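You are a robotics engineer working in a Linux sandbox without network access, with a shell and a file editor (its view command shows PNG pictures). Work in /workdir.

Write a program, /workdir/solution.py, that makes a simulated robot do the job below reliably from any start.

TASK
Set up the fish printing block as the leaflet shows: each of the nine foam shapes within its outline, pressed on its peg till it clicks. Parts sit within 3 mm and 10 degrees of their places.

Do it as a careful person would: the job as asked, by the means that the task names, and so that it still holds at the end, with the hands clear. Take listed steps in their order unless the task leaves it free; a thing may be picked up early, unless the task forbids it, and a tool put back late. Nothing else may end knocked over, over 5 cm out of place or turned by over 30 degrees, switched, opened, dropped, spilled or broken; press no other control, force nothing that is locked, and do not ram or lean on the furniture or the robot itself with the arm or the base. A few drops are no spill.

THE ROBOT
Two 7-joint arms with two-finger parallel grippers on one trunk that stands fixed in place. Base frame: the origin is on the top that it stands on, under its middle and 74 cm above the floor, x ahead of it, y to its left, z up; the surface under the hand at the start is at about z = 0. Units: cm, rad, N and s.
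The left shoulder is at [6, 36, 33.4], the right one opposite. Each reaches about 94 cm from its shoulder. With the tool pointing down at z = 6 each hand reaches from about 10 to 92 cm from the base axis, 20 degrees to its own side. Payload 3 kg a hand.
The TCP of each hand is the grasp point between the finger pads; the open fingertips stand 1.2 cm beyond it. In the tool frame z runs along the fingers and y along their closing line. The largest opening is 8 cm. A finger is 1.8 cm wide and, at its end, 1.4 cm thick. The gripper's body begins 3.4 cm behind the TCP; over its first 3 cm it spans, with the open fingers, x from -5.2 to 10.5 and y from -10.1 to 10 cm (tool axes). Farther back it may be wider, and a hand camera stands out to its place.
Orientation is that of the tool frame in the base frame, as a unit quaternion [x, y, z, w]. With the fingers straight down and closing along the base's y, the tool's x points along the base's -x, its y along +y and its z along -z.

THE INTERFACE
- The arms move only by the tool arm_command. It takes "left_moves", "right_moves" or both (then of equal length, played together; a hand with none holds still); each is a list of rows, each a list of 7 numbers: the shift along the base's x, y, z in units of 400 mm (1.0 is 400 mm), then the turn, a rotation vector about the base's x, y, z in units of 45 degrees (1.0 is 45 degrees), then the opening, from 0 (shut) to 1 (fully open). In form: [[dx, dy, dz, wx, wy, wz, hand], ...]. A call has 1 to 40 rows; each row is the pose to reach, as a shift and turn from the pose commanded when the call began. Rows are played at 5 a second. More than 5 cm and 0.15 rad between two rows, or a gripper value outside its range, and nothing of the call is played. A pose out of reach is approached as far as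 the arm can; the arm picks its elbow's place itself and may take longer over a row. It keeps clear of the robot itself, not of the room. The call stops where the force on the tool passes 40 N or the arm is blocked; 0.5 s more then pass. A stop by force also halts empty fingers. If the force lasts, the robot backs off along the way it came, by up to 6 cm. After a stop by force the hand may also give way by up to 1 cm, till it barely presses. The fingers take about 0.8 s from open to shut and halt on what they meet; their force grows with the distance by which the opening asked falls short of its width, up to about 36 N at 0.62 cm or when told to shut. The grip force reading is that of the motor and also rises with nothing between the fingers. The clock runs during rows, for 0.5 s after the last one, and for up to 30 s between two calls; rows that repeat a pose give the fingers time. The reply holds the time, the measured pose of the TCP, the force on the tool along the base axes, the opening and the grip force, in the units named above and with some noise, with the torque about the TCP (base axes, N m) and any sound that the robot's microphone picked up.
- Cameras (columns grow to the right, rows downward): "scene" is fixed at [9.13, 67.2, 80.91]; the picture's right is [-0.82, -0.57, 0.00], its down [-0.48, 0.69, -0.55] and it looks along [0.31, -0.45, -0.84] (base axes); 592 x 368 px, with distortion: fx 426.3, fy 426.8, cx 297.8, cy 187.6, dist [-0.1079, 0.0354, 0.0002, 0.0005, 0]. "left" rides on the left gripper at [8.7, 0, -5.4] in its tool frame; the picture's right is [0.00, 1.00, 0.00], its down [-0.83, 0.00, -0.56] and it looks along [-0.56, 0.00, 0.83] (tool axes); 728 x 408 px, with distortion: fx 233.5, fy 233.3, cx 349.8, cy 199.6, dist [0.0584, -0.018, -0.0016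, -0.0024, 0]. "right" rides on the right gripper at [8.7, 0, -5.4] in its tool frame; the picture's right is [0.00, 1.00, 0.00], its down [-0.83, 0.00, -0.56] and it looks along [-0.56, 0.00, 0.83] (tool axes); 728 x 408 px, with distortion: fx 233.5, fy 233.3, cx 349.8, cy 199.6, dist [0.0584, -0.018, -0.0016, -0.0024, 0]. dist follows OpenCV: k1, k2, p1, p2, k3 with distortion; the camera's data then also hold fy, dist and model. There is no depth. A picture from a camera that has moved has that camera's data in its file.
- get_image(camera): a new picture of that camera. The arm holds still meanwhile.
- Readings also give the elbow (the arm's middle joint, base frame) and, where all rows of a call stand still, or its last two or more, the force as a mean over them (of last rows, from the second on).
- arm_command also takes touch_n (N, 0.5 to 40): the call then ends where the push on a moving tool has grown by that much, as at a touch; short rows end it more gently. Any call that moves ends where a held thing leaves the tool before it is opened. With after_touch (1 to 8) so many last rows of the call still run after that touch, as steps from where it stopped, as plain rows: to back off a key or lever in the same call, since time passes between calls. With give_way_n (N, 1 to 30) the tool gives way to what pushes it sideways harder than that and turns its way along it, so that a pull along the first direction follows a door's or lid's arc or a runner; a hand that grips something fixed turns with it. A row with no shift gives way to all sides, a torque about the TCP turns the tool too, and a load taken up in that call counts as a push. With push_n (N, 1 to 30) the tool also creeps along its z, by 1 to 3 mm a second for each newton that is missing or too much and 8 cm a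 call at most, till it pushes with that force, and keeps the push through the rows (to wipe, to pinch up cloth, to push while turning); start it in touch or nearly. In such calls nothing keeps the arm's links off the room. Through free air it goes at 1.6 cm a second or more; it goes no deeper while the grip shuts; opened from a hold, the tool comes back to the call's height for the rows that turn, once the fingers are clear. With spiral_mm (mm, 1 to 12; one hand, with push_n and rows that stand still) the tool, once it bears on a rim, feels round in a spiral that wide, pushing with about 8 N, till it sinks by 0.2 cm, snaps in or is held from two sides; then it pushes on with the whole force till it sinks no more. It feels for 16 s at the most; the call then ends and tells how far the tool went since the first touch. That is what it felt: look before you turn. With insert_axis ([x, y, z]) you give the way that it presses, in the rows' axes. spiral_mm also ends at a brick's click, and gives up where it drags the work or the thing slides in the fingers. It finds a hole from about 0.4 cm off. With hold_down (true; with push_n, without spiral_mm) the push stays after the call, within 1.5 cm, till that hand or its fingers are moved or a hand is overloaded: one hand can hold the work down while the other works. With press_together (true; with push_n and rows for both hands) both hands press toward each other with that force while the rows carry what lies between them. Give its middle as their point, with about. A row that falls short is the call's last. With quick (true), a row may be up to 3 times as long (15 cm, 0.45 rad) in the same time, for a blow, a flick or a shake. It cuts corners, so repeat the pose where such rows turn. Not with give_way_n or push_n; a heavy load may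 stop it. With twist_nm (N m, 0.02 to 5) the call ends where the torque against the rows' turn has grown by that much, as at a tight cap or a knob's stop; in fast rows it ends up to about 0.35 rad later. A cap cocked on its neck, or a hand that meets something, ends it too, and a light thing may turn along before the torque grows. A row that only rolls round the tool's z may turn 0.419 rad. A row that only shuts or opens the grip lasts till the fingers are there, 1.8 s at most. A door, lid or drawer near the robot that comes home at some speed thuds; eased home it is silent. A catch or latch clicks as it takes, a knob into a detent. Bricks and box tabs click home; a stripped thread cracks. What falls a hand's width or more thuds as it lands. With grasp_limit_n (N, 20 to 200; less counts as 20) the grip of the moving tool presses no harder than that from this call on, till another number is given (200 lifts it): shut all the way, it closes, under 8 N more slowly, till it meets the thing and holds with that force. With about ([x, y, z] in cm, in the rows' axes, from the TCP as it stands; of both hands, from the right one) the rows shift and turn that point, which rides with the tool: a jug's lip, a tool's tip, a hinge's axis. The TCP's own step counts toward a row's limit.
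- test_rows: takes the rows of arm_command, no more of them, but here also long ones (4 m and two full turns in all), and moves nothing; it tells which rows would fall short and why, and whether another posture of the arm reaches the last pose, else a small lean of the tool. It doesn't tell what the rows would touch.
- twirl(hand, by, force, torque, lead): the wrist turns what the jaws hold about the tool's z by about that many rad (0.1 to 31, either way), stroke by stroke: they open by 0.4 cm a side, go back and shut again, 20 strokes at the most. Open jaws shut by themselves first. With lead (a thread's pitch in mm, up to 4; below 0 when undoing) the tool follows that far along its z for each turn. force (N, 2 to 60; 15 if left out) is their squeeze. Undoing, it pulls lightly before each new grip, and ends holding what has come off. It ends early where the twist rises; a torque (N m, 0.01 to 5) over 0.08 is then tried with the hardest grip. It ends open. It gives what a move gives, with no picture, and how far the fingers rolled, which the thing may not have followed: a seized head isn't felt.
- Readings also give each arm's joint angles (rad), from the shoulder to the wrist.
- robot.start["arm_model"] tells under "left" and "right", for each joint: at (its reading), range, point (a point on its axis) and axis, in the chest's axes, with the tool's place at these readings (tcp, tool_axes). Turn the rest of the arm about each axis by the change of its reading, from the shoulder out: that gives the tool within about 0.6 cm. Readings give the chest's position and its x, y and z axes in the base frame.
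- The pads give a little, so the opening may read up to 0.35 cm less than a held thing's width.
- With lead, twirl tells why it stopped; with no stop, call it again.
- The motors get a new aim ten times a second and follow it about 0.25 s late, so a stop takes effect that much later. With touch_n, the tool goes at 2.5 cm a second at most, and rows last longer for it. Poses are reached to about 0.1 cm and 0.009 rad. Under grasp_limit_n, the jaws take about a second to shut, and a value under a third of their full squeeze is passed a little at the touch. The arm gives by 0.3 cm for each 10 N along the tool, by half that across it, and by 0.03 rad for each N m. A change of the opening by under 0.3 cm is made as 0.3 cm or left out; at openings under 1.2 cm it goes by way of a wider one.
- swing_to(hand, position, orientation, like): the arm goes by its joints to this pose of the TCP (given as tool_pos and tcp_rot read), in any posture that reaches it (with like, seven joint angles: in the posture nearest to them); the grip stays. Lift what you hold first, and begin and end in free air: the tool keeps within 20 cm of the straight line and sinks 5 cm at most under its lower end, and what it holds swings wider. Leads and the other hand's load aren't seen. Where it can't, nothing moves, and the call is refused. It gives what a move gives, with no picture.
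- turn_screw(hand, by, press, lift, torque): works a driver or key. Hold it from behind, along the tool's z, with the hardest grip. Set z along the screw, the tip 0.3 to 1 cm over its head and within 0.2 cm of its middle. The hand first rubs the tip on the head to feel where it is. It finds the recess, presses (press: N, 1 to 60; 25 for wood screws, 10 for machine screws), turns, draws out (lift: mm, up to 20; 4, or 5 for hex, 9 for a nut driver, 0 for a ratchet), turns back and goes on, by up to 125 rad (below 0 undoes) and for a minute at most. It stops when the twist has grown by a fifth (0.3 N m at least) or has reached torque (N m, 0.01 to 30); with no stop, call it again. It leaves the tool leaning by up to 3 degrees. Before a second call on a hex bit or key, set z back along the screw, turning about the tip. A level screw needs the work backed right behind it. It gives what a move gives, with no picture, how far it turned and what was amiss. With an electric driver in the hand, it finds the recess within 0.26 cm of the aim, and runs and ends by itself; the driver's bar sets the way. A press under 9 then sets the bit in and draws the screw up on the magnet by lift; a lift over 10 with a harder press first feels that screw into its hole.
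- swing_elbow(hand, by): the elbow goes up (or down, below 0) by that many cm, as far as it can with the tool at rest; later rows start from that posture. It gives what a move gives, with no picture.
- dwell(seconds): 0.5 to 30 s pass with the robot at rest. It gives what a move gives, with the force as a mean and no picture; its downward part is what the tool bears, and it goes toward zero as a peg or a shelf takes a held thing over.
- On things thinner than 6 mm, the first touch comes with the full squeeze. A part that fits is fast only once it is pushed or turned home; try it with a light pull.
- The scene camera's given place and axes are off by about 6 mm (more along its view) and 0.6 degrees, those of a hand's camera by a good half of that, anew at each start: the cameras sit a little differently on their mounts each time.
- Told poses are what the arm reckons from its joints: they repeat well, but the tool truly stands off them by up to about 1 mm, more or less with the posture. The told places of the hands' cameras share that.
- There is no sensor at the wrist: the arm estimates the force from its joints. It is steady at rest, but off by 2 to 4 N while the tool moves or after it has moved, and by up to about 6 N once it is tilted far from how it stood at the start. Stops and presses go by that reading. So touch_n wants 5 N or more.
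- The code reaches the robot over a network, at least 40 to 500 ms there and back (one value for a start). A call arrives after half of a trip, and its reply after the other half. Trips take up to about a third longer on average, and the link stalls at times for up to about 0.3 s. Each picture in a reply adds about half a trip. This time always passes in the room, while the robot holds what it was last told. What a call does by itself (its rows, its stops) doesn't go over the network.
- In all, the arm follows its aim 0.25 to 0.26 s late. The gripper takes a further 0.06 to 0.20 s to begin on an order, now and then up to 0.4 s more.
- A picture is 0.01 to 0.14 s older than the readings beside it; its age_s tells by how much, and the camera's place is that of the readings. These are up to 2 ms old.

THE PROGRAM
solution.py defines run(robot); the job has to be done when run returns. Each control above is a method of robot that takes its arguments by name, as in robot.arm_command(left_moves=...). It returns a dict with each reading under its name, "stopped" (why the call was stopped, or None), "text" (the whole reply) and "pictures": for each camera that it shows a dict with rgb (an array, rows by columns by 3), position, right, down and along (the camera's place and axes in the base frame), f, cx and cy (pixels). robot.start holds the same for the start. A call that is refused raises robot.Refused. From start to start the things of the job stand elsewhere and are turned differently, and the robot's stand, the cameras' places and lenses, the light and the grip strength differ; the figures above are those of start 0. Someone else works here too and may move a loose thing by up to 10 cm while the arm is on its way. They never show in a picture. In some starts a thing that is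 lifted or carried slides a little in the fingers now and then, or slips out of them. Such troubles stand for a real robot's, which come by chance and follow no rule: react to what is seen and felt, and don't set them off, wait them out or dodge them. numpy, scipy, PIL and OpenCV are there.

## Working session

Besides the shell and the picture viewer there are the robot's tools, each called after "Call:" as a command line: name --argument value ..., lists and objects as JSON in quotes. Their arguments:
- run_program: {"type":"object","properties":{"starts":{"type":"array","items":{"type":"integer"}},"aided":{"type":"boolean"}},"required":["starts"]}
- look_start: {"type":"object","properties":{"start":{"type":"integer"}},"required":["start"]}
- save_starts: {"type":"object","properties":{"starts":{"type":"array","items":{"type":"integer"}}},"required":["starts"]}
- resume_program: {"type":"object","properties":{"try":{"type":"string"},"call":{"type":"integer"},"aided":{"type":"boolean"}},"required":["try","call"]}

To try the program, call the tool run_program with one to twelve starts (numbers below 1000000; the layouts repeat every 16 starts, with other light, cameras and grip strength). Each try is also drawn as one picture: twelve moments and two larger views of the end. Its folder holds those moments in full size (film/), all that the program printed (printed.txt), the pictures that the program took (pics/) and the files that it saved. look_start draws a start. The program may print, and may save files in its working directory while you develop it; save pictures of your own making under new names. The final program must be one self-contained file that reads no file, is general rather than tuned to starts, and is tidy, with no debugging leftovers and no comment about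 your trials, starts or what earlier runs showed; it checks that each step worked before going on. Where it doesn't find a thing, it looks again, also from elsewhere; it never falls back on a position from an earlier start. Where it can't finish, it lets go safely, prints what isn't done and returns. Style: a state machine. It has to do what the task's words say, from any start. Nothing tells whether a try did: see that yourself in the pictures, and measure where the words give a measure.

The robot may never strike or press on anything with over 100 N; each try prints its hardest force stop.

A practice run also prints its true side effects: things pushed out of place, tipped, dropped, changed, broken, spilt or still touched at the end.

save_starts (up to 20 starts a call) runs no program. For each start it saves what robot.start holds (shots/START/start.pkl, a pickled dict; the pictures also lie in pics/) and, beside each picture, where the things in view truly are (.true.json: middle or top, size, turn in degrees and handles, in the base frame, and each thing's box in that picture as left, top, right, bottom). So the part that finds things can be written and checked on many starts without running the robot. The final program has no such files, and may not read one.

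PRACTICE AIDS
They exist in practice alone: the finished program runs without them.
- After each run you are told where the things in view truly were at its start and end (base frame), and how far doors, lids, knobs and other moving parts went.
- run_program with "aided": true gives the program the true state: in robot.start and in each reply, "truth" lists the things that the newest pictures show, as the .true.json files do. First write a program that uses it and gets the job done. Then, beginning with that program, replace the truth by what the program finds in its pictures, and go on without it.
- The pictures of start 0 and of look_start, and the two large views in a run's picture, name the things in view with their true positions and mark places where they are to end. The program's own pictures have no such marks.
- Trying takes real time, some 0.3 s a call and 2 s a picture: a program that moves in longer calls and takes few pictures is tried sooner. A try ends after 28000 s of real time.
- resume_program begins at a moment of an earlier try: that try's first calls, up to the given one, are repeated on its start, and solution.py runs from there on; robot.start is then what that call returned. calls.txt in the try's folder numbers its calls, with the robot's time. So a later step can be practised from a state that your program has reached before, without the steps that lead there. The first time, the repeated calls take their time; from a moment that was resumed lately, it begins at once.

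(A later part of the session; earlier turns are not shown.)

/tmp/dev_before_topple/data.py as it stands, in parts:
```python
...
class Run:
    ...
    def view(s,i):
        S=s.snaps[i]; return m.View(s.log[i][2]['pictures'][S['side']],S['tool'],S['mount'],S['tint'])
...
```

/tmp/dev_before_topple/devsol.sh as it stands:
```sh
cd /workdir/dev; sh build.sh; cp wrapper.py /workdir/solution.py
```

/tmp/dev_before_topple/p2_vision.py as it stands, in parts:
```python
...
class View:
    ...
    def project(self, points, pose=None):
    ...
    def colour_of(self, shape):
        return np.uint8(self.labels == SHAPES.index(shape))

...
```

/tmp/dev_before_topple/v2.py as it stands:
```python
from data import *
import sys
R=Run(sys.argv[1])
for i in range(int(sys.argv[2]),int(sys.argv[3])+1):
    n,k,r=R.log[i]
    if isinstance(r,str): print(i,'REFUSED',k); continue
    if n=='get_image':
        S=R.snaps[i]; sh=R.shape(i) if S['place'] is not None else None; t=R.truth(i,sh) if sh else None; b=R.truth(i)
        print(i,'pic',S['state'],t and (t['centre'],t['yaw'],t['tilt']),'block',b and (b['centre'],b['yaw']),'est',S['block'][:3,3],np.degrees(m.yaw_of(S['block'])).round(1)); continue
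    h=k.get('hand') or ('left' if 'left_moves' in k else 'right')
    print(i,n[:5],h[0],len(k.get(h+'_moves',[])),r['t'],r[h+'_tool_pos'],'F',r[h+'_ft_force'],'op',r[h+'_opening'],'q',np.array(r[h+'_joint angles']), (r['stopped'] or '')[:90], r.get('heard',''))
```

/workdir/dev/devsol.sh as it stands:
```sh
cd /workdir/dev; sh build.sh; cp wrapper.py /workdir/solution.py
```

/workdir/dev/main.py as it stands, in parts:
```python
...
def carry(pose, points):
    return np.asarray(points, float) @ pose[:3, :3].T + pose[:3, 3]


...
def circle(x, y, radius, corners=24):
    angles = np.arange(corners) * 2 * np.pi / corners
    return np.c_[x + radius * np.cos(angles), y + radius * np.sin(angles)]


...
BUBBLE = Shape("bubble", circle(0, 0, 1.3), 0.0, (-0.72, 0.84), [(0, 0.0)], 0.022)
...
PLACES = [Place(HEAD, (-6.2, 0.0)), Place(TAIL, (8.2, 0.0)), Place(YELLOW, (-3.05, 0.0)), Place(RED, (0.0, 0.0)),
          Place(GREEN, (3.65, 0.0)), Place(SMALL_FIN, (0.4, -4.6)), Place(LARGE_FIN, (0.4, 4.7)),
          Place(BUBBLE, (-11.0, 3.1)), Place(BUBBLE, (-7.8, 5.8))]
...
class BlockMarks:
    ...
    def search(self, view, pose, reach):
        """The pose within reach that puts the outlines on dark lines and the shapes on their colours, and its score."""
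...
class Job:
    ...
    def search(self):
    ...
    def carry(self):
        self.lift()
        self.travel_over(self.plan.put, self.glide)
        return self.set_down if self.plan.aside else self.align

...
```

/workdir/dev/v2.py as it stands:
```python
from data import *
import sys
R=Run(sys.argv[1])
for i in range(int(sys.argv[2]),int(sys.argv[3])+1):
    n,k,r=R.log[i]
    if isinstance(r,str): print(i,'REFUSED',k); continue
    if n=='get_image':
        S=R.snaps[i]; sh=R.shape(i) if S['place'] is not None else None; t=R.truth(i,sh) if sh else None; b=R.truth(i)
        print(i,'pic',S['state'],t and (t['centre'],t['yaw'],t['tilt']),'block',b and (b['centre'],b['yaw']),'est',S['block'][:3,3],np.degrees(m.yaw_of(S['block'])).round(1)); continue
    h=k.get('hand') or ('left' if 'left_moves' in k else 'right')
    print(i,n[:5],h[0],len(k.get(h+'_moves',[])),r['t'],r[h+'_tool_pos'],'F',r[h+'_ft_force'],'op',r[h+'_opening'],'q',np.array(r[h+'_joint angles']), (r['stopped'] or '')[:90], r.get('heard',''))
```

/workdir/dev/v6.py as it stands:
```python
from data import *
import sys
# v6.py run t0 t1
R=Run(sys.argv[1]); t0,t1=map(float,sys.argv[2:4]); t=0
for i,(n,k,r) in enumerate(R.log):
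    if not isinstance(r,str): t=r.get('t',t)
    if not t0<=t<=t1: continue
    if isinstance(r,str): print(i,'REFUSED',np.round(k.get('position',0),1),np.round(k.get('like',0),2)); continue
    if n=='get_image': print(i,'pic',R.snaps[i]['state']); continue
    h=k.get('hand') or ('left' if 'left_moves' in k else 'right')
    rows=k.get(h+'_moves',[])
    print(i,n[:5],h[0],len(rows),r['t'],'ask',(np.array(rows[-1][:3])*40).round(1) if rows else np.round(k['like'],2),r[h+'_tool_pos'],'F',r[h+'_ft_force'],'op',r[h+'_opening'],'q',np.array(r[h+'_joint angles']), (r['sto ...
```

```bash
cd /workdir/dev; cat > x2.py <<'E'
import glob,re,numpy as np
rows=[]
for f in sorted(glob.glob('/workdir/runs/01[79]*/notes.txt')+glob.glob('/workdir/runs/0[2-9]*/notes.txt')):
    L=open(f).read().split('\n'); name=''
    for i,l in enumerate(L):
        g=re.search(r's  ([a-z ]+): (left|right) aside',l)
        if g: name=g.group(1)
        g=re.search(r'lowered \[(.*)\] push (.*)',l)
        if g:
            v=[float(x) for x in g.group(1).split()]; nxt=next((x for x in L[i+1:] if re.search('pressed:|Setback|lowered|  align',x)),'')
            rows.append((v[2],float(g.group(2)),name,f[14:25],re.sub(r' +',' ',nxt)[:70]))
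a=np.array([r[:2] for r in rows]); print(len(a)); print(np.histogram(a[:,0],np.arange(0.3,1.01,0.05)))
for r in sorted(rows):
    if r[0]>0.58 or 'Setback' in r[4] or r[1]>6: print(r)
E
python x2.py
```

```text
320
(array([ 0,  8, 43, 66, 42, 36, 21, 13, 12,  9,  8,  6,  2,  4]), array([0.3 , 0.35, 0.4 , 0.45, 0.5 , 0.55, 0.6 , 0.65, 0.7 , 0.75, 0.8 ,
       0.85, 0.9 , 0.95, 1.  ]))
(0.53, 7.8, 'tail', '019_start34', ' 149.8 s pressed: snap push 21.7 height -0.11')
(0.56, 8.1, 'large fin', '026_start49', ' 988.3 s pressed: snap push 22.6 height 0.04')
(0.59, 2.0, 'head', '021_start51', ' 103.4 s pressed: snap push 18.6 height 0.01')
(0.59, 2.8, 'red stripe', '020_start52', ' 501.2 s pressed: snap push 20.2 height -0.08')
(0.59, 3.1, 'tail', '027_start56', ' 180.5 s pressed: snap push 20.9 height -0.13')
(0.59, 3.5, 'tail', '019_start36', ' 158.4 s pressed: snap push 21.9 height -0.04')
(0.59, 3.7, 'yellow stripe', '019_start45', ' 229.3 s pressed: snap push 17.3 height 0.01')
(0.6, 0.8, 'head', '027_start57', ' 145.1 s pressed: snap push 16.5 height 0.01')
(0.6, 1.8, 'bubble', '020_start53', ' 750.2 s pressed: snap push 17.7 height -0.02')
(0.6, 4.7, 'large fin', '019_start40', ' 335.6 s pressed: snap push 25.6 height -0.04')
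(0.6, 5.1, 'green stripe', '019_start39', ' 255.7 s pressed: snap push 22.8 height 0.01')
(0.6, 5.1, 'yellow stripe', '020_start50', ' 345.6 s pressed: snap push 23.4 height 0.03')
(0.61, 2.5, 'large fin', '019_start37', ' 463.4 s pressed: snap push 22.0 height 0.03')
(0.61, 4.3, 'head', '019_start44', ' 82.9 s pressed: snap push 21.3 height 0.01')
(0.61, 6.0, 'small fin', '027_start57', ' 493.4 s pressed: snap push 20.0 height 0.10')
(0.61, 6.6, 'head', '019_start38', ' 81.0 s pressed: snap push 16.0 height -0.00')
(0.61, 6.9, 'head', '019_start39', ' 87.1 s pressed: snap push 21.8 height -0.01')
(0.61, 8.0, 'head', '019_start34', ' 101.4 s pressed: snap push 18.5 height 0.04')
(0.62, 3.7, 'yellow stripe', '026_start49', ' 438.8 s pressed: snap push 19.7 height -0.16')
(0.62, 3.8, 'small fin', '019_start35', ' 236.0 s pressed: snap push 20.4 height 0.08')
(0.63, 3.6, 'head', '019_start35', ' 73.8 s pressed: snap push 18.2 height 0.01')
(0.63, 5.0, 'head', '019_start46', ' 88.7 s pressed: snap push 22.6 height -0.00')
(0.64, 3.3, 'yellow stripe', '019_start46', ' 160.9 s pressed: snap push 17.4 height 0.03')
(0.64, 4.1, 'small fin', '019_start43', ' 373.6 s pressed: snap push 20.9 height -0.05')
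(0.64, 5.2, 'small fin', '019_start46', ' 253.7 s pressed: snap push 21.2 height 0.14')
(0.64, 5.4, 'head', '019_start40', ' 97.5 s pressed: snap push 19.8 height 0.03')
(0.64, 7.0, 'yellow stripe', '021_start50', ' 324.9 s pressed: snap push 21.5 height 0.00')
(0.64, 8.1, 'head', '021_start50', ' 223.6 s pressed: snap push 20.7 height -0.00')
(0.66, 3.1, 'large fin', '019_start35', ' 265.0 s pressed: snap push 23.6 height 0.04')
(0.66, 4.4, 'red stripe', '020_start54', ' 551.8 s pressed: snap push 17.4 height -0.07')
(0.66, 4.7, 'bubble', '020_start51', ' 881.0 s pressed: snap push 20.5 height -0.00')
(0.66, 4.7, 'small fin', '020_start50', ' 491.5 s pressed: snap push 25.3 height 0.04')
(0.67, 4.4, 'small fin', '019_start40', ' 299.7 s pressed: snap push 19.8 height 0.02')
(0.67, 5.6, 'bubble', '020_start50', ' 604.6 s pressed: snap push 19.4 height 0.02')
(0.67, 7.8, 'bubble', '019_start44', ' 335.7 s pressed: snap push 21.0 height -0.03')
(0.68, 7.0, 'head', '019_start37', ' 114.8 s pressed: snap push -0.1 height -0.01')
(0.68, 9.0, 'small fin', '019_start45', ' 380.9 s pressed: snap push 1.8 height 0.09')
(0.69, 3.4, 'bubble', '019_start45', ' 475.0 s pressed: snap push 18.0 height -0.01')
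(0.69, 5.1, 'bubble', '020_start41', ' 956.2 s pressed: snap push 13.9 height -0.09')
(0.69, 5.9, 'head', '019_start36', ' 119.8 s pressed: snap push 20.4 height -0.01')
(0.69, 5.9, 'small fin', '027_start55', ' 496.4 s pressed: snap push 16.3 height 0.04')
(0.7, 4.6, 'bubble', '019_start40', ' 414.9 s pressed: snap push 22.6 height -0.02')
(0.7, 7.4, 'small fin', '019_start39', ' 299.6 s pressed: snap push 19.8 height 0.06')
(0.7, 7.5, 'bubble', '027_start49', ' 691.4 s Setback in press: the part stands on top of its peg')
(0.71, 6.4, 'bubble', '019_start35', ' 298.9 s pressed: snap push 20.9 height 0.03')
(0.71, 7.8, 'bubble', '019_start43', ' 457.3 s pressed: snap push 18.2 height -0.07')
(0.71, 13.2, 'bubble', '020_start54', ' 764.2 s pressed: snap push 1.2 height -0.03')
(0.72, 8.7, 'bubble', '019_start46', ' 323.5 s pressed: snap push 18.0 height 0.05')
(0.73, 8.6, 'bubble', '019_start34', ' 508.1 s align')
(0.74, 6.7, 'bubble', '019_start43', ' 478.9 s align')
(0.74, 7.0, 'bubble', '019_start46', ' 308.8 s align')
(0.74, 8.4, 'bubble', '019_start45', ' 512.1 s align')
(0.74, 8.6, 'small fin', '019_start39', ' 282.8 s align')
(0.75, 9.6, 'small fin', '019_start34', ' 370.7 s align')
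(0.76, 6.4, 'bubble', '019_start39', ' 448.7 s align')
(0.77, 6.8, 'bubble', '019_start39', ' 365.7 s align')
(0.77, 7.2, 'bubble', '019_start36', ' 468.5 s align')
(0.77, 8.9, 'bubble', '019_start36', ' 458.6 s align')
(0.78, 3.7, 'bubble', '019_start40', ' 361.9 s align')
(0.78, 8.3, 'bubble', '019_start45', ' 454.5 s align')
(0.79, 12.3, 'bubble', '019_start34', ' 514.6 s align')
(0.79, 12.6, 'bubble', '019_start45', ' 505.9 s align')
(0.8, 6.1, 'bubble', '019_start44', ' 379.0 s align')
(0.8, 8.4, 'bubble', '019_start39', ' 360.7 s align')
(0.8, 9.0, 'bubble', '019_start36', ' 463.3 s align')
(0.8, 9.5, 'bubble', '019_start34', ' 566.7 s align')
(0.81, 9.3, 'bubble', '019_start36', ' 400.5 s align')
(0.81, 9.6, 'bubble', '019_start39', ' 355.7 s align')
(0.82, 7.2, 'bubble', '019_start43', ' 484.8 s align')
(0.83, 11.0, 'bubble', '019_start34', ' 501.7 s align')
(0.85, 9.7, 'bubble', '019_start34', ' 521.0 s align')
(0.86, 10.6, 'bubble', '019_start39', ' 370.8 s align')
(0.86, 10.7, 'bubble', '019_start39', ' 443.6 s align')
(0.87, 10.4, 'bubble', '019_start36', ' 478.5 s align')
(0.88, 12.9, 'bubble', '019_start34', ' 527.6 s Setback in lower: the arm fell short')
(0.89, 9.3, 'bubble', '019_start36', ' 395.7 s align')
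(0.9, 13.7, 'bubble', '019_start36', ' 473.6 s align')
(0.9, 21.8, 'bubble', '020_start54', ' 816.6 s align')
(0.95, 14.3, 'small fin', '020_start51', ' 632.7 s align')
(0.98, 14.3, 'small fin', '020_start51', ' 617.6 s align')
(0.98, 15.6, 'small fin', '020_start51', ' 636.8 s Setback in lower: the part does not go on its peg')
(0.99, 14.3, 'small fin', '020_start51', ' 622.7 s align')
(1.07, 16.8, 'small fin', '020_start51', '1541.4 s align')
(1.08, 0.9, 'small fin', '020_start51', ' 627.4 s align')
(1.08, 18.3, 'small fin', '020_start51', '1535.5 s align')
(1.09, 19.9, 'small fin', '020_start51', '1524.8 s align')
(1.09, 20.1, 'small fin', '020_start51', '1530.4 s align')
(1.12, 20.4, 'small fin', '020_start51', '1551.6 s align')
(1.13, 21.6, 'small fin', '020_start51', '1282.3 s Setback in lower: stopped in row 1 (right hand): the force on')
(1.13, 22.2, 'small fin', '020_start51', '1556.0 s Setback in lower: the part does not go on its peg')
(1.14, 22.1, 'small fin', '020_start51', '1267.0 s align')
(1.15, 18.1, 'small fin', '020_start51', ' 505.0 s align')
(1.15, 18.6, 'small fin', '020_start51', '1277.3 s align')
(1.15, 19.9, 'small fin', '020_start51', '1518.8 s align')
(1.15, 20.3, 'small fin', '020_start51', '1546.4 s align')
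(1.16, 20.1, 'small fin', '020_start51', ' 500.0 s align')
(1.16, 22.1, 'small fin', '020_start51', '1261.9 s align')
(1.17, 20.6, 'small fin', '020_start51', ' 514.5 s Setback in lower: the part does not go on its peg')
(1.17, 21.7, 'small fin', '020_start51', '1234.7 s align')
(1.17, 22.3, 'small fin', '020_start51', ' 608.1 s align')
(1.18, 18.9, 'small fin', '020_start51', ' 510.2 s align')
(1.18, 24.3, 'small fin', '020_start51', '1581.0 s align')
(1.19, 16.7, 'small fin', '020_start51', ' 484.3 s align')
(1.19, 17.7, 'small fin', '020_start51', ' 479.2 s align')
(1.19, 21.6, 'small fin', '020_start51', '1159.8 s align')
(1.19, 23.0, 'small fin', '020_start51', ' 489.6 s align')
(1.19, 23.7, 'small fin', '020_start51', '1219.0 s align')
(1.2, 1.0, 'small fin', '020_start51', ' 603.0 s align')
(1.2, 24.3, 'small fin', '020_start51', '1224.1 s align')
(1.2, 24.8, 'small fin', '020_start51', '1165.0 s align')
(1.2, 25.3, 'small fin', '020_start51', '1272.3 s align')
(1.21, 21.8, 'small fin', '020_start51', ' 494.8 s align')
(1.21, 23.5, 'small fin', '020_start51', ' 568.6 s align')
(1.21, 23.5, 'small fin', '020_start51', '1229.8 s align')
(1.22, 21.3, 'small fin', '020_start51', ' 546.9 s align')
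(1.22, 23.6, 'small fin', '020_start51', ' 563.5 s align')
(1.22, 26.2, 'small fin', '020_start51', ' 573.8 s align')
(1.23, 23.9, 'small fin', '020_start51', '1213.9 s align')
(1.24, 1.5, 'small fin', '020_start51', ' 612.4 s align')
(1.24, 23.1, 'small fin', '020_start51', '1120.3 s align')
(1.24, 24.0, 'small fin', '020_start51', ' 662.4 s Setback in lower: stopped in row 1 (right hand): the force on')
(1.25, 21.7, 'small fin', '020_start51', '1110.0 s align')
(1.26, 23.1, 'small fin', '020_start51', ' 558.3 s align')
(1.26, 25.1, 'small fin', '020_start51', '1115.2 s align')
(1.26, 25.4, 'small fin', '020_start51', '1104.9 s align')
(1.26, 26.3, 'small fin', '020_start51', '1130.4 s align')
(1.27, 24.4, 'small fin', '020_start51', '1125.3 s align')
(1.27, 27.2, 'small fin', '020_start51', ' 541.7 s align')
(1.28, 23.0, 'small fin', '020_start51', '1134.7 s Setback in lower: the part does not go on its peg')
(1.28, 25.8, 'small fin', '020_start51', ' 552.2 s align')
(1.3, 0.2, 'small fin', '020_start51', ' 577.2 s Setback in lower: the part does not go on its peg')
(1.34, 26.1, 'small fin', '020_start51', '1098.5 s align')
```

```bash
cd /workdir/dev; rm scenario.json; sh devsol.sh; cat > x3.py <<'E'
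"""Judges the end of runs from the last truth seen in the log (aided) and counts setbacks."""
from data import *
import sys,re
for d in sorted(glob.glob('/workdir/runs/'+sys.argv[1]+'*')):
    N=open(d+'/notes.txt').read()
    print(d[14:],'| t',re.findall(r'([\d.]+) s  ',N)[-1],'| asides',N.count('aside True'),'| setbacks',N.count('Setback in'),'| refused',N.count('REFUSED'),'| relower',N.count('lowered')-N.count('seat:'),'|',N.strip().split('\n')[-1][10:])
E
```

```text
(no output)
```

Call:
run_program --starts '[60,61,62,63,64,65,66,67,68,69,70,71]' --aided true

```text
start 60: the program ran to its end; ended at 409 s after 314 calls; force stops 0; side effects: none; picture: runs/028_start60/film.png
truly, at the start (base frame, cm): printing block middle [29.8, -4.5, 1.7], turned 135.0 degrees; fish head middle [41.2, -34.3, 0.9], turned 78.0 degrees; yellow stripe middle [55.5, 20.6, 0.9], turned 177.0 degrees; red stripe middle [36.5, -26.7, 0.9], turned -103.0 degrees; green stripe middle [37.8, 31.0, 0.9], turned 151.0 degrees; fish tail middle [43.5, 19.4, 0.9], turned -126.0 degrees; large fin middle [24.4, -28.7, 0.9], turned 86.0 degrees; small fin middle [33.8, 20.2, 0.9], turned 107.0 degrees; bubble middle [54.0, -14.1, 0.9], turned 17.0 degrees; bubble middle [32.3, -33.9, 0.9], turned 86.0 degrees; printing block leaflet middle [67.7, -6.1, 13.3], turned -92.0 degrees
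truly, at the end (base frame, cm): printing block middle [29.8, -4.5, 1.7], turned 135.0 degrees; fish head middle [34.5, -9.2, 3.5], turned 135.0 degrees; yellow stripe middle [32.0, -6.7, 3.5], turned 135.0 degrees; red stripe middle [29.8, -4.5, 3.5], turned -45.0 degrees; green stripe middle [27.3, -1.9, 3.5], turned 134.0 degrees; fish tail middle [24.1, 1.3, 3.5], turned 135.0 degrees; large fin middle [26.2, -7.5, 3.5], turned 135.0 degrees; small fin middle [32.8, -1.0, 3.5], turned 135.0 degrees; bubble middle [31.2, -14.1, 3.5], turned 29.0 degrees; bubble middle [35.4, -14.5, 3.5], turned 101.0 degrees
 89.5 s grasp: the fingers shut to 0.0 cm, not 4.2
 288.0 s carry: stopped in row 3 (left hand): the held thing left the tool; the comma
 409.4 s All nine shapes are pressed home.

start 61: the program ran to its end; ended at 531 s after 310 calls; force stops 1, the hardest at 40 N; side effects: none; picture: runs/028_start61/film.png
truly, at the start (base frame, cm): printing block middle [26.6, 3.6, 1.7], turned -127.0 degrees; fish head middle [46.2, -21.3, 0.9], turned 73.0 degrees; yellow stripe middle [42.1, 27.0, 0.9], turned 4.0 degrees; red stripe middle [46.5, -11.5, 0.9], turned -39.0 degrees; green stripe middle [24.7, 23.8, 0.9], turned -90.0 degrees; fish tail middle [51.8, 42.6, 0.9], turned 159.0 degrees; large fin middle [41.5, -28.9, 0.9], turned -148.0 degrees; small fin middle [38.1, 46.4, 0.9], turned -132.0 degrees; bubble middle [54.0, -32.9, 0.9], turned 139.0 degrees; bubble middle [32.1, -19.6, 0.9], turned 81.0 degrees; printing block leaflet middle [61.4, 1.7, 13.3], turned -92.0 degrees
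truly, at the end (base frame, cm): printing block middle [26.7, 3.6, 1.7], turned -127.0 degrees; fish head middle [30.7, 8.9, 3.5], turned -128.0 degrees; yellow stripe middle [28.5, 6.0, 3.5], turned -127.0 degrees; red stripe middle [26.7, 3.6, 3.5], turned 53.0 degrees; green stripe middle [24.4, 0.7, 3.5], turned -127.0 degrees; fish tail middle [21.7, -2.9, 3.5], turned -128.0 degrees; large fin middle [30.1, 0.4, 3.5], turned -128.0 degrees; small fin middle [22.8, 6.1, 3.5], turned -126.0 degrees; bubble middle [35.8, 10.4, 3.5], turned -146.0 degrees; bubble middle [36.0, 6.3, 3.5], turned 94.0 degrees
 530.8 s All nine shapes are pressed home.

start 62: the program ran to its end; ended at 429 s after 275 calls; force stops 0; side effects: none; picture: runs/028_start62/film.png
truly, at the start (base frame, cm): printing block middle [39.9, 9.9, 1.7], turned 179.0 degrees; fish head middle [45.1, -32.5, 0.9], turned 146.0 degrees; yellow stripe middle [41.1, 42.2, 0.9], turned -71.0 degrees; red stripe middle [40.4, -6.3, 0.9], turned -149.0 degrees; green stripe middle [45.7, 27.6, 0.9], turned 147.0 degrees; fish tail middle [35.3, 30.7, 0.9], turned 157.0 degrees; large fin middle [29.9, -5.6, 0.9], turned -147.0 degrees; bubble middle [36.1, -19.4, 0.9], turned -127.0 degrees; bubble middle [23.6, -12.9, 0.9], turned -138.0 degrees; printing block leaflet middle [66.8, 10.9, 13.3], turned -92.0 degrees
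truly, at the end (base frame, cm): printing block middle [39.9, 9.9, 1.7], turned 179.0 degrees; fish head middle [46.6, 9.7, 3.5], turned 178.0 degrees; yellow stripe middle [43.0, 9.8, 3.5], turned 179.0 degrees; red stripe middle [39.9, 9.9, 3.5], turned 179.0 degrees; green stripe middle [36.3, 10.0, 3.5], turned 179.0 degrees; fish tail middle [31.7, 10.1, 3.5], turned 178.0 degrees; large fin middle [39.4, 5.2, 3.5], turned 178.0 degrees; small fin middle [39.6, 14.5, 3.5], turned 0.0 degrees; bubble middle [50.8, 6.5, 3.5], turned -109.0 degrees; bubble middle [47.6, 3.9, 3.5], turned -101.0 degrees
 429.2 s All nine shapes are pressed home.

start 63: the program ran to its end; ended at 487 s after 327 calls; force stops 0; side effects: none; picture: runs/028_start63/film.png
truly, at the start (base frame, cm): printing block middle [22.1, -8.7, 1.7], turned 62.0 degrees; fish head middle [42.2, -5.9, 0.9], turned 145.0 degrees; yellow stripe middle [27.7, 16.3, 0.9], turned 31.0 degrees; red stripe middle [34.1, -42.4, 0.9], turned 107.0 degrees; green stripe middle [50.6, 30.5, 0.9], turned 18.0 degrees; fish tail middle [40.8, 10.1, 0.9], turned 178.0 degrees; large fin middle [26.8, -34.7, 0.9], turned -157.0 degrees; small fin middle [40.5, 26.9, 0.9], turned 31.0 degrees; bubble middle [43.1, -18.3, 0.9], turned 113.0 degrees; bubble middle [51.4, -15.3, 0.9], turned 114.0 degrees; printing block leaflet middle [66.2, -10.4, 13.3], turned -87.0 degrees
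truly, at the end (base frame, cm): printing block middle [22.2, -8.8, 1.7], turned 62.0 degrees; fish head middle [19.1, -14.7, 3.5], turned 63.0 degrees; yellow stripe middle [20.8, -11.5, 3.5], turned 62.0 degrees; red stripe middle [22.2, -8.8, 3.5], turned 62.0 degrees; green stripe middle [23.9, -5.5, 3.5], turned 62.0 degrees; fish tail middle [26.0, -1.5, 3.5], turned 62.0 degrees; large fin middle [18.2, -6.2, 3.5], turned -118.0 degrees; small fin middle [26.4, -10.5, 3.5], turned 62.0 degrees; bubble middle [14.3, -17.1, 3.5], turned 96.0 degrees; bubble middle [13.4, -13.0, 3.5], turned 36.0 degrees
 59.8 s carry: stopped in row 3 (left hand): the held thing left the tool; the comman
 185.3 s grasp: stopped in row 4 (left hand): the force on the tool changed by as muc
 487.4 s All nine shapes are pressed home.

start 64: the program ran to its end; ended at 401 s after 286 calls; force stops 1, the hardest at 40 N; side effects: none; picture: runs/028_start64/film.png
truly, at the start (base frame, cm): printing block middle [26.5, 4.9, 1.7], turned 29.0 degrees; fish head middle [51.8, 16.2, 0.9], turned 98.0 degrees; yellow stripe middle [26.2, 23.8, 0.9], turned 170.0 degrees; red stripe middle [18.5, -21.8, 0.9], turned 29.0 degrees; green stripe middle [41.3, 25.3, 0.9], turned -54.0 degrees; fish tail middle [25.5, 45.4, 0.9], turned 56.0 degrees; large fin middle [41.2, -16.6, 0.9], turned 108.0 degrees; small fin middle [29.7, 38.9, 0.9], turned -160.0 degrees; bubble middle [47.2, -6.5, 0.9], turned -146.0 degrees; bubble middle [27.6, -20.0, 0.9], turned -107.0 degrees; printing block leaflet middle [67.7, 8.0, 13.3], turned -89.0 degrees
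truly, at the end (base frame, cm): printing block middle [26.5, 4.9, 1.7], turned 29.0 degrees; fish head middle [20.7, 1.6, 3.5], turned 30.0 degrees; yellow stripe middle [23.9, 3.4, 3.5], turned 30.0 degrees; red stripe middle [26.5, 4.9, 3.5], turned 30.0 degrees; green stripe middle [29.7, 6.7, 3.5], turned 30.0 degrees; fish tail middle [33.7, 8.9, 3.5], turned 29.0 degrees; large fin middle [24.6, 9.2, 3.5], turned -150.0 degrees; small fin middle [29.1, 1.1, 3.5], turned -151.0 degrees; bubble middle [15.4, 2.2, 3.5], turned -76.0 degrees; bubble middle [16.9, 6.1, 3.5], turned -97.0 degrees
 401.2 s All nine shapes are pressed home.

start 65: the program ran to its end; ended at 615 s after 377 calls; force stops 0; side effects: none; picture: runs/028_start65/film.png
truly, at the start (base frame, cm): printing block middle [23.3, 0.0, 1.7], turned 94.0 degrees; fish head middle [40.9, -19.7, 0.9], turned 115.0 degrees; yellow stripe middle [46.1, 11.0, 0.9], turned 59.0 degrees; red stripe middle [37.4, -29.1, 0.9], turned -86.0 degrees; green stripe middle [37.9, 25.8, 0.9], turned -79.0 degrees; fish tail middle [18.1, 28.6, 0.9], turned 177.0 degrees; large fin middle [26.6, -36.9, 0.9], turned -93.0 degrees; small fin middle [16.5, 19.9, 0.9], turned -18.0 degrees; bubble middle [38.5, -1.8, 0.9], turned -135.0 degrees; bubble middle [36.4, -13.7, 0.9], turned -11.0 degrees; printing block leaflet middle [63.6, 0.1, 13.3], turned -84.0 degrees
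truly, at the end (base frame, cm): printing block middle [23.3, 0.0, 1.7], turned 94.0 degrees; fish head middle [23.8, -6.7, 3.5], turned 94.0 degrees; yellow stripe middle [23.5, -3.1, 3.5], turned 94.0 degrees; red stripe middle [23.3, 0.0, 3.5], turned -86.0 degrees; green stripe middle [23.0, 3.6, 3.5], turned 95.0 degrees; fish tail middle [22.7, 8.1, 3.5], turned 95.0 degrees; large fin middle [18.6, 0.0, 3.5], turned -86.0 degrees; small fin middle [27.8, 0.7, 3.5], turned -86.0 degrees; bubble middle [18.1, -8.2, 3.5], turned 180.0 degrees; bubble middle [21.0, -11.2, 3.5], turned -37.0 degrees
 103.8 s carry: stopped in row 10 (right hand): the held thing left the tool; the com
 115.7 s The tail is no longer where it was.
 152.0 s grasp: the fingers shut to 0.0 cm, not 5.1
 443.5 s grasp: the fingers shut to 0.0 cm, not 2.5
 614.9 s All nine shapes are pressed home.

start 66: the program ran to its end; ended at 599 s after 354 calls; force stops 0; side effects: none; picture: runs/028_start66/film.png
truly, at the start (base frame, cm): printing block middle [38.1, 1.3, 1.7], turned -86.0 degrees; fish head middle [13.6, -13.1, 0.9], turned 134.0 degrees; yellow stripe middle [43.6, 26.0, 0.9], turned 52.0 degrees; red stripe middle [30.1, -19.9, 0.9], turned -128.0 degrees; green stripe middle [18.2, 0.5, 0.9], turned -174.0 degrees; fish tail middle [26.0, 31.8, 0.9], turned -116.0 degrees; large fin middle [45.5, -25.3, 0.9], turned -11.0 degrees; small fin middle [51.0, 35.2, 0.9], turned -49.0 degrees; bubble middle [24.5, -0.7, 0.9], turned -102.0 degrees; bubble middle [30.0, -26.5, 0.9], turned 25.0 degrees; printing block leaflet middle [66.6, 5.8, 13.3], turned -94.0 degrees
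truly, at the end (base frame, cm): printing block middle [38.2, 1.3, 1.7], turned -86.0 degrees; fish head middle [37.8, 7.9, 3.5], turned -87.0 degrees; yellow stripe middle [38.0, 4.3, 3.5], turned -86.0 degrees; red stripe middle [38.2, 1.3, 3.5], turned -86.0 degrees; green stripe middle [38.4, -2.3, 3.5], turned -86.0 degrees; fish tail middle [38.7, -6.9, 3.5], turned -86.0 degrees; large fin middle [42.9, 1.2, 3.5], turned -87.0 degrees; small fin middle [33.6, 0.6, 3.5], turned 94.0 degrees; bubble middle [43.5, 9.5, 3.5], turned -28.0 degrees; bubble middle [40.6, 12.5, 3.5], turned 60.0 degrees
 149.3 s carry: stopped in row 3 (right hand): the held thing left the tool; the comm
 598.8 s All nine shapes are pressed home.

start 67: the program ran to its end; ended at 360 s after 265 calls; force stops 0; side effects: none; picture: runs/028_start67/film.png
truly, at the start (base frame, cm): printing block middle [36.9, 0.6, 1.7], turned -97.0 degrees; fish head middle [39.4, -20.8, 0.9], turned -73.0 degrees; yellow stripe middle [39.2, 24.8, 0.9], turned 22.0 degrees; red stripe middle [20.9, -21.1, 0.9], turned -84.0 degrees; green stripe middle [20.2, -9.8, 0.9], turned -121.0 degrees; fish tail middle [20.8, 10.8, 0.9], turned 5.0 degrees; large fin middle [19.9, -0.8, 0.9], turned 22.0 degrees; small fin middle [47.7, 37.2, 0.9], turned -118.0 degrees; bubble middle [50.0, -18.9, 0.9], turned -151.0 degrees; bubble middle [30.1, -39.2, 0.9], turned 13.0 degrees; printing block leaflet middle [65.9, -10.3, 13.3], turned -92.0 degrees
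truly, at the end (base frame, cm): printing block middle [36.9, 0.6, 1.7], turned -97.0 degrees; fish head middle [37.7, 7.2, 3.5], turned -96.0 degrees; yellow stripe middle [37.3, 3.6, 3.5], turned -97.0 degrees; red stripe middle [36.9, 0.6, 3.5], turned -97.0 degrees; green stripe middle [36.5, -3.1, 3.5], turned -96.0 degrees; fish tail middle [36.0, -7.6, 3.5], turned -97.0 degrees; large fin middle [41.6, -0.4, 3.5], turned 83.0 degrees; small fin middle [32.3, 0.7, 3.5], turned 84.0 degrees; bubble middle [41.3, 11.1, 3.5], turned -129.0 degrees; bubble middle [43.6, 7.6, 3.5], turned 55.0 degrees
 360.4 s All nine shapes are pressed home.

start 68: the program ran to its end; ended at 576 s after 375 calls; force stops 0; side effects: none; picture: runs/028_start68/film.png
truly, at the start (base frame, cm): printing block middle [26.0, -2.1, 1.7], turned -121.0 degrees; fish head middle [27.5, -29.2, 0.9], turned 83.0 degrees; yellow stripe middle [48.3, 18.4, 0.9], turned -164.0 degrees; red stripe middle [49.1, -40.6, 0.9], turned -48.0 degrees; green stripe middle [17.2, 22.2, 0.9], turned -150.0 degrees; fish tail middle [62.2, 22.7, 0.9], turned 100.0 degrees; large fin middle [34.3, -35.0, 0.9], turned -78.0 degrees; small fin middle [30.3, 32.7, 0.9], turned 135.0 degrees; bubble middle [23.7, -36.5, 0.9], turned -97.0 degrees; bubble middle [49.0, -16.6, 0.9], turned 48.0 degrees; printing block leaflet middle [66.4, -11.4, 13.3], turned -91.0 degrees
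truly, at the end (base frame, cm): printing block middle [26.0, -2.2, 1.7], turned -121.0 degrees; fish head middle [29.5, 3.5, 3.5], turned -121.0 degrees; yellow stripe middle [27.6, 0.4, 3.5], turned -121.0 degrees; red stripe middle [26.0, -2.2, 3.5], turned -121.0 degrees; green stripe middle [24.1, -5.3, 3.5], turned -121.0 degrees; fish tail middle [21.8, -9.2, 3.5], turned -121.0 degrees; large fin middle [29.8, -5.0, 3.5], turned -121.0 degrees; small fin middle [21.9, -0.1, 3.5], turned 59.0 degrees; bubble middle [35.0, 1.5, 3.5], turned -39.0 degrees; bubble middle [34.4, 5.6, 3.5], turned 46.0 degrees
 65.8 s carry: stopped in row 8 (left hand): the held thing left the tool; the comman
 278.0 s carry: stopped in row 7 (right hand): the held thing left the tool; the comm
 491.1 s The bubble does not show in its outline.
 532.1 s The bubble does not show in its outline.
 572.4 s The bubble does not show in its outline.
 575.4 s Not done: bubble

start 69: the program ran to its end; ended at 408 s after 287 calls; force stops 2, the hardest at 40 N; side effects: none; picture: runs/028_start69/film.png
truly, at the start (base frame, cm): printing block middle [25.4, 9.5, 1.7], turned 35.0 degrees; fish head middle [49.1, -19.2, 0.9], turned -47.0 degrees; yellow stripe middle [46.4, 30.5, 0.9], turned -140.0 degrees; red stripe middle [37.6, -19.5, 0.9], turned 164.0 degrees; green stripe middle [29.6, 29.8, 0.9], turned -132.0 degrees; fish tail middle [46.7, 14.1, 0.9], turned -90.0 degrees; large fin middle [41.5, -33.2, 0.9], turned 41.0 degrees; small fin middle [38.6, 29.2, 0.9], turned -7.0 degrees; bubble middle [22.0, -17.3, 0.9], turned 146.0 degrees; bubble middle [51.0, -27.5, 0.9], turned 46.0 degrees; printing block leaflet middle [66.7, -5.3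, 13.3], turned -95.0 degrees
truly, at the end (base frame, cm): printing block middle [25.5, 9.6, 1.7], turned 35.0 degrees; fish head middle [20.0, 5.8, 3.5], turned 35.0 degrees; yellow stripe middle [23.0, 7.9, 3.5], turned 35.0 degrees; red stripe middle [25.5, 9.6, 3.5], turned -146.0 degrees; green stripe middle [28.5, 11.7, 3.5], turned 34.0 degrees; fish tail middle [32.2, 14.3, 3.5], turned 34.0 degrees; large fin middle [23.2, 13.7, 3.5], turned -145.0 degrees; small fin middle [28.4, 6.1, 3.5], turned 35.0 degrees; bubble middle [14.7, 5.9, 3.5], turned -179.0 degrees; bubble middle [15.8, 10.0, 3.5], turned 120.0 degrees
 407.6 s All nine shapes are pressed home.

start 70: the program ran to its end; ended at 476 s after 325 calls; force stops 0; side effects: none; picture: runs/028_start70/film.png
truly, at the start (base frame, cm): printing block middle [31.3, -2.5, 1.7], turned -81.0 degrees; fish head middle [35.6, -21.2, 0.9], turned -1.0 degrees; yellow stripe middle [35.4, 16.6, 0.9], turned 60.0 degrees; red stripe middle [47.9, -5.0, 0.9], turned 93.0 degrees; green stripe middle [47.0, 3.8, 0.9], turned -138.0 degrees; large fin middle [25.0, -25.1, 0.9], turned -110.0 degrees; small fin middle [30.7, 27.1, 0.9], turned 130.0 degrees; bubble middle [27.3, -34.2, 0.9], turned -5.0 degrees; printing block leaflet middle [62.8, -8.0, 13.3], turned -92.0 degrees
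truly, at the end (base frame, cm): printing block middle [31.3, -2.5, 1.7], turned -81.0 degrees; fish head middle [30.2, 4.1, 3.5], turned -81.0 degrees; yellow stripe middle [30.8, 0.5, 3.5], turned -81.0 degrees; red stripe middle [31.3, -2.5, 3.5], turned 99.0 degrees; green stripe middle [31.9, -6.1, 3.5], turned -81.0 degrees; fish tail middle [32.6, -10.6, 3.5], turned -80.0 degrees; large fin middle [36.0, -2.1, 3.5], turned -80.0 degrees; small fin middle [26.8, -3.6, 3.5], turned 99.0 degrees; bubble middle [35.8, 6.1, 3.5], turned -1.0 degrees; bubble middle [32.6, 8.9, 3.5], turned 54.0 degrees
 96.5 s grasp: the arm fell short
 476.4 s All nine shapes are pressed home.

start 71: the program ran to its end; ended at 432 s after 295 calls; force stops 0; side effects: none; picture: runs/028_start71/film.png
truly, at the start (base frame, cm): printing block middle [25.3, 2.1, 1.7], turned -174.0 degrees; fish head middle [48.5, -21.5, 0.9], turned -119.0 degrees; yellow stripe middle [26.4, 27.8, 0.9], turned 42.0 degrees; red stripe middle [11.1, -14.3, 0.9], turned 13.0 degrees; green stripe middle [40.6, 22.8, 0.9], turned -7.0 degrees; fish tail middle [21.1, 18.7, 0.9], turned 137.0 degrees; large fin middle [26.4, -17.6, 0.9], turned 174.0 degrees; small fin middle [36.2, 36.2, 0.9], turned 72.0 degrees; bubble middle [44.5, -8.9, 0.9], turned 172.0 degrees; bubble middle [60.3, -19.3, 0.9], turned 43.0 degrees; printing block leaflet middle [63.0, 8.2, 13.3], turned -79.0 degrees
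truly, at the end (base frame, cm): printing block middle [28.0, 2.1, 1.7], turned -174.0 degrees; fish head middle [34.7, 2.7, 3.5], turned -175.0 degrees; yellow stripe middle [31.1, 2.4, 3.5], turned -174.0 degrees; red stripe middle [28.0, 2.1, 3.5], turned 6.0 degrees; green stripe middle [24.4, 1.7, 3.5], turned -174.0 degrees; fish tail middle [19.9, 1.3, 3.5], turned -174.0 degrees; large fin middle [28.1, -2.6, 3.5], turned -174.0 degrees; small fin middle [27.2, 6.6, 3.5], turned 5.0 degrees; bubble middle [39.3, 0.1, 3.5], turned 178.0 degrees; bubble middle [36.4, -2.9, 3.5], turned 67.0 degrees
 42.8 s The block is pulled by [3. 0.] at [31.4 2.7]
 431.8 s All nine shapes are pressed home.
```

```bash
cd /workdir/dev; python x3.py 028; grep -A3 "s  inspect" ../runs/028_start*/notes.txt | grep -E "[0-9]\.[0-9]{2} [0-9]\.[0-9]{2} " | cut -c9-; grep -A2 "s  inspect" ../runs/028_start68/notes.txt | grep pic;  grep -n "def shows_at" -A22 p2_vision.py; python v6.py 028_start63 178 186 | cut -c1-250; python v6.py 028_start70 90 97 | cut -c1-330
```

```text
028_start60 | t 409.4 | asides 1 | setbacks 2 | refused 0 | relower 3 | All nine shapes are pressed home.
028_start61 | t 530.8 | asides 2 | setbacks 0 | refused 0 | relower 0 | All nine shapes are pressed home.
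028_start62 | t 429.2 | asides 0 | setbacks 0 | refused 0 | relower 0 | All nine shapes are pressed home.
028_start63 | t 487.4 | asides 2 | setbacks 2 | refused 0 | relower 0 | All nine shapes are pressed home.
028_start64 | t 401.2 | asides 2 | setbacks 0 | refused 0 | relower 0 | All nine shapes are pressed home.
028_start65 | t 614.9 | asides 4 | setbacks 3 | refused 0 | relower 0 | All nine shapes are pressed home.
028_start66 | t 598.8 | asides 2 | setbacks 1 | refused 0 | relower 0 | All nine shapes are pressed home.
028_start67 | t 360.4 | asides 0 | setbacks 0 | refused 0 | relower 0 | All nine shapes are pressed home.
028_start68 | t 575.4 | asides 2 | setbacks 2 | refused 0 | relower 2 | Not done: bubble
028_start69 | t 407.6 | asides 2 | setbacks 0 | refused 0 | relower 0 | All nine shapes are pressed home.
028_start70 | t 476.4 | asides 4 | setbacks 1 | refused 0 | relower 0 | All nine shapes are pressed home.
028_start71 | t 431.8 | asides 1 | setbacks 0 | refused 0 | relower 0 | All nine shapes are pressed home.
028_start60/notes.txt- 405.8 s  1.00 1.00 1.00 1.00 1.00 1.00 1.00 1.00 1.00
028_start61/notes.txt- 527.0 s  1.00 1.00 0.98 1.00 1.00 1.00 1.00 1.00 1.00
028_start62/notes.txt- 424.8 s  1.00 1.00 0.99 1.00 1.00 1.00 1.00 1.00 1.00
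028_start63/notes.txt- 483.3 s  1.00 1.00 0.96 1.00 1.00 1.00 1.00 1.00 1.00
028_start64/notes.txt- 397.0 s  1.00 1.00 0.95 1.00 1.00 1.00 1.00 1.00 1.00
028_start65/notes.txt- 611.7 s  1.00 1.00 1.00 1.00 1.00 1.00 1.00 1.00 1.00
028_start66/notes.txt- 593.7 s  1.00 1.00 1.00 1.00 1.00 0.99 1.00 1.00 1.00
028_start67/notes.txt- 356.7 s  block moved [0.16 0.02 0.02]
028_start67/notes.txt- 356.7 s  1.00 1.00 1.00 1.00 1.00 0.99 1.00 1.00 1.00
028_start68/notes.txt- 491.1 s  block moved [0.01 0.01 0.03]
028_start68/notes.txt- 491.1 s  1.00 1.00 1.00 1.00 1.00 1.00 1.00 0.58 1.00
028_start68/notes.txt- 532.1 s  block moved [0.21 0.01 0.02]
028_start68/notes.txt- 532.1 s  1.00 1.00 1.00 1.00 1.00 1.00 1.00 0.62 1.00
028_start68/notes.txt- 572.4 s  1.00 1.00 1.00 1.00 1.00 1.00 1.00 0.65 1.00
028_start69/notes.txt- 402.7 s  1.00 1.00 0.86 1.00 1.00 1.00 1.00 1.00 1.00
028_start70/notes.txt- 472.4 s  1.00 1.00 0.99 1.00 1.00 0.95 1.00 1.00 1.00
028_start71/notes.txt- 429.1 s  1.00 1.00 0.99 1.00 1.00 1.00 1.00 1.00 1.00
   pic 322
   pic 348
   pic 373
375:def shows_at(view, shape, pose):
376-    """From 0 to 1: how well the shape's colour fills its top and keeps within its silhouette, give or take 3 mm."""
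377-    rim, outward = edge_samples(shape.outline, 0.2, 0.5)
378-    inside = view.project(carry(pose, at_height(rim - (TOP_INSET + 0.3) * outward, THICKNESS)))
379-    corners = view.project(carry(pose, shape.corners))
380-    rim, outward = edge_samples(corners[hull_of(corners)], 1.0, 0.0)
381-    outside = rim + 0.3 * view.scale_at(pose[:3, 3]) * outward
382-    own = np.float32(view.colour_of(shape))
383-    return min(view.sample(own, inside).mean(), 1 - view.sample(own, outside).mean())
384-
385-
386-def socket_doubt(view, shape, pose):
387-    """From 0 to 1: whether the picture lacks a socket under the shape, or shows one in its top."""
388-    eye = unit(carry(inverse(pose), view.eye) - shape.middle)
389-    if abs(eye[2]) < 0.3:
390-        return 0.0
391-    height = THICKNESS * (eye[2] > 0)
392-    hole, around = (view.sample(view.grey, view.project(carry(pose, at_height(circle(0, 0, radius), height))))
393-                    for radius in (0.22, 0.8))
394-    darkness = np.clip((np.median(around) - np.median(hole) - 0.05) / 0.2, 0, 1)
395-    return darkness if eye[2] > 0 else 1 - darkness
396-
397-
111 swing l 0 179.1 ask [ 0.05 -0.37  0.21  2.47 -0.25  1.01 -1.21] [48.78, 28.57, 33.45] F [0.0, 0.5, -1.0] op 8.0 q [ 0.07 -0.36  0.2   2.46 -0.26  1.02 -1.2 ]   []
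112 swing l 0 181.6 ask [-0.37  0.05  0.99  2.73 -0.11  0.39 -2.43] [38.07, 12.09, 11.59] F [0.8, 0.8, -0.3] op 8.0 q [-0.2   0.04  0.82  2.73 -0.09  0.39 -2.45]   []
113 pic approach
114 arm_c l 5 183.6 ask [-0.  -0.  -6.9] [38.06, 12.1, 4.67] F [0.2, -1.6, -1.9] op 8.0 q [ 0.02  0.32  0.48  2.66 -0.65  0.24 -2.05]   []
115 arm_c l 4 185.3 ask [ 0. -0. -3.] [38.03, 12.07, 2.89] F [1.6, -0.8, 0.8] op 8.0 q [ 0.1   0.38  0.39  2.63 -0.74  0.2  -1.97] stopped in row 4 (left hand): the force on the tool changed by as much as was asked; the c  []
58 swing r 0 90.0 ask [ 0.69 -0.1  -0.05  2.06 -0.12  1.16 -0.85] [49.62, -6.14, 37.98] F [1.4, -0.3, -1.6] op 8.0 q [ 0.7  -0.1  -0.06  2.06 -0.12  1.16 -0.85]   []
59 swing r 0 92.7 ask [ 0.91  0.6   0.46  1.91  0.15  0.7  -1.72] [16.19, 26.09, 11.74] F [-0.6, -0.3, -0.7] op 8.0 q [ 0.92  0.59  0.45  1.91  0.16  0.7  -1.73]   []
60 pic approach
61 arm_c r 5 96.5 ask [-0.2  0.  -7. ] [15.99, 26.13, 6.03] F [0.7, -0.7, 1.1] op 6.6 q [ 0.29  1.34  1.21  1.81 -1.09  0.96 -1.04]   ["right hand out of reach, approached as far as the arm can: row 5 (row 5: the arm would meet the robot's body; short by 1.4 cm and 0.0 rad)"]
```

```bash
cd /workdir/dev; cat > x4.py <<'E'
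from data import *
import sys,cv2
R=Run('028_start68')
ims=[]
for i in (322,348):
    S=R.snaps[i]; print(S.keys()) if i==322 else 0
    v=R.view(i); own=np.float32(v.colour_of(m.BUBBLE)); P=S['block']@m.PLACES[7].pose
    c=v.project(P[:3,3]); im=R.log[i][2]['pictures']; im=list(im.values())[0]['rgb'][:,:,::-1].copy()
    Sx=6; M=np.array([[Sx,0,240-Sx*c[0]],[0,Sx,180-Sx*c[1]]])
    a=cv2.warpAffine(im,M,(480,360),flags=cv2.INTER_CUBIC); b=cv2.cvtColor(cv2.warpAffine(np.uint8(own*255),M,(480,360)),cv2.COLOR_GRAY2BGR)
    for p in v.project(m.carry(P,m.BUBBLE.corners)): 
        q=M@np.r_[p,1]
        for x in (a,b): cv2.circle(x,(int(q[0]),int(q[1])),1,(0,0,255),-1)
    ims.append(np.hstack([a,b]))
cv2.imwrite('/workdir/pics/a.png',np.vstack(ims))
E
cat data.py | head -50; python x4.py; grep -n "def colour_of" -B2 -A16 p2_vision.py; python v2.py 028_start63 113 119 | grep pic
```

```text
import pickle,numpy as np,sys,glob,cv2,os
np.set_printoptions(precision=2,suppress=True,linewidth=200)
sys.path.insert(0,'/workdir/dev')
import main as m
from replay import crop,dots,sheet
NAMES={'fish head':m.HEAD,'fish tail':m.TAIL,'yellow stripe':m.YELLOW,'red stripe':m.RED,'green stripe':m.GREEN,'small fin':m.SMALL_FIN,'large fin':m.LARGE_FIN,'bubble':m.BUBBLE}
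class Run:
    def __init__(s,name):
        s.dir=glob.glob(f'/workdir/runs/{name}')[0]; s.name=s.dir.split('/')[-1]
        s.start,s.log=pickle.load(open(s.dir+'/log.pkl','rb')); s.snaps=pickle.load(open(s.dir+'/snaps.pkl','rb'))
    def view(s,i):
        S=s.snaps[i]; return m.View(s.log[i][2]['pictures'][S['side']],S['tool'],S['mount'],S['tint'])
    def shape(s,i): return m.PLACES[s.snaps[i]['place']].shape
    def truth(s,i,shape=None,near=None):
        ts=[t for t in s.log[i][2].get('truth',[]) if (NAMES.get(t['name']) is shape if shape else t['name']=='printing block')]
        near=s.snaps[i]['tool'][:3,3] if near is None else near
        return min(ts,key=lambda t:np.linalg.norm(t['centre']-near),default=None)
    def holds(s):
        out=[]
        for i,S in s.snaps.items():
            if S['held'] is None or S['opening']<1: continue
            if S['state']=='grasp': out.append([])
            if out: out[-1].append(i)
        return out
def mid(sh): return np.r_[(sh.outline.max(0)+sh.outline.min(0))/2,0.85]
def tw(p): return np.r_[p[:3,3],np.degrees(m.turn_of(p))]
dict_keys(['state', 'side', 'tool', 'joints', 'opening', 'mount', 'tint', 'level', 'held', 'goal', 'block', 'leaflet', 'covered', 'place', 'loose', 't'])
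50-        return self.eye + ray * (z - self.eye[2]) / min(ray[2], -1e-3)
51-
52:    def colour_of(self, shape):
53-        return np.uint8(self.labels == SHAPES.index(shape))
54-
55-    def shows(self, pixels, border=3):
56-        return ((pixels >= border) & (pixels <= self.size - 1 - border)).all(-1)
57-
58-    def scale_at(self, point):
59-        """Pixels for each cm at that point."""
60-        return self.focal[0] / max(carry(inverse(self.pose), point)[2], 1.0)
61-
62-    @staticmethod
63-    def sample(image, pixels, method=cv2.INTER_LINEAR):
64-        grid = np.float32(pixels).reshape(len(pixels), -1, 2)
65-        values = cv2.remap(image, grid, None, method, borderMode=cv2.BORDER_REPLICATE)
66-        return values.reshape(pixels.shape[:-1] + image.shape[2:])
67-
68-    def plan_of(self, image, z, cell):
113 pic approach ([37.1, 12.1, 0.9], -1.0, 0) block ([22.2, -8.7, 1.7], 62.0) est [22.17 -8.77  2.58] 62.5
118 pic recover ([39.6, 6.8, 0.9], 1.0, 0) block ([22.2, -8.7, 1.7], 62.0) est [22.17 -8.77  2.58] 62.5
```

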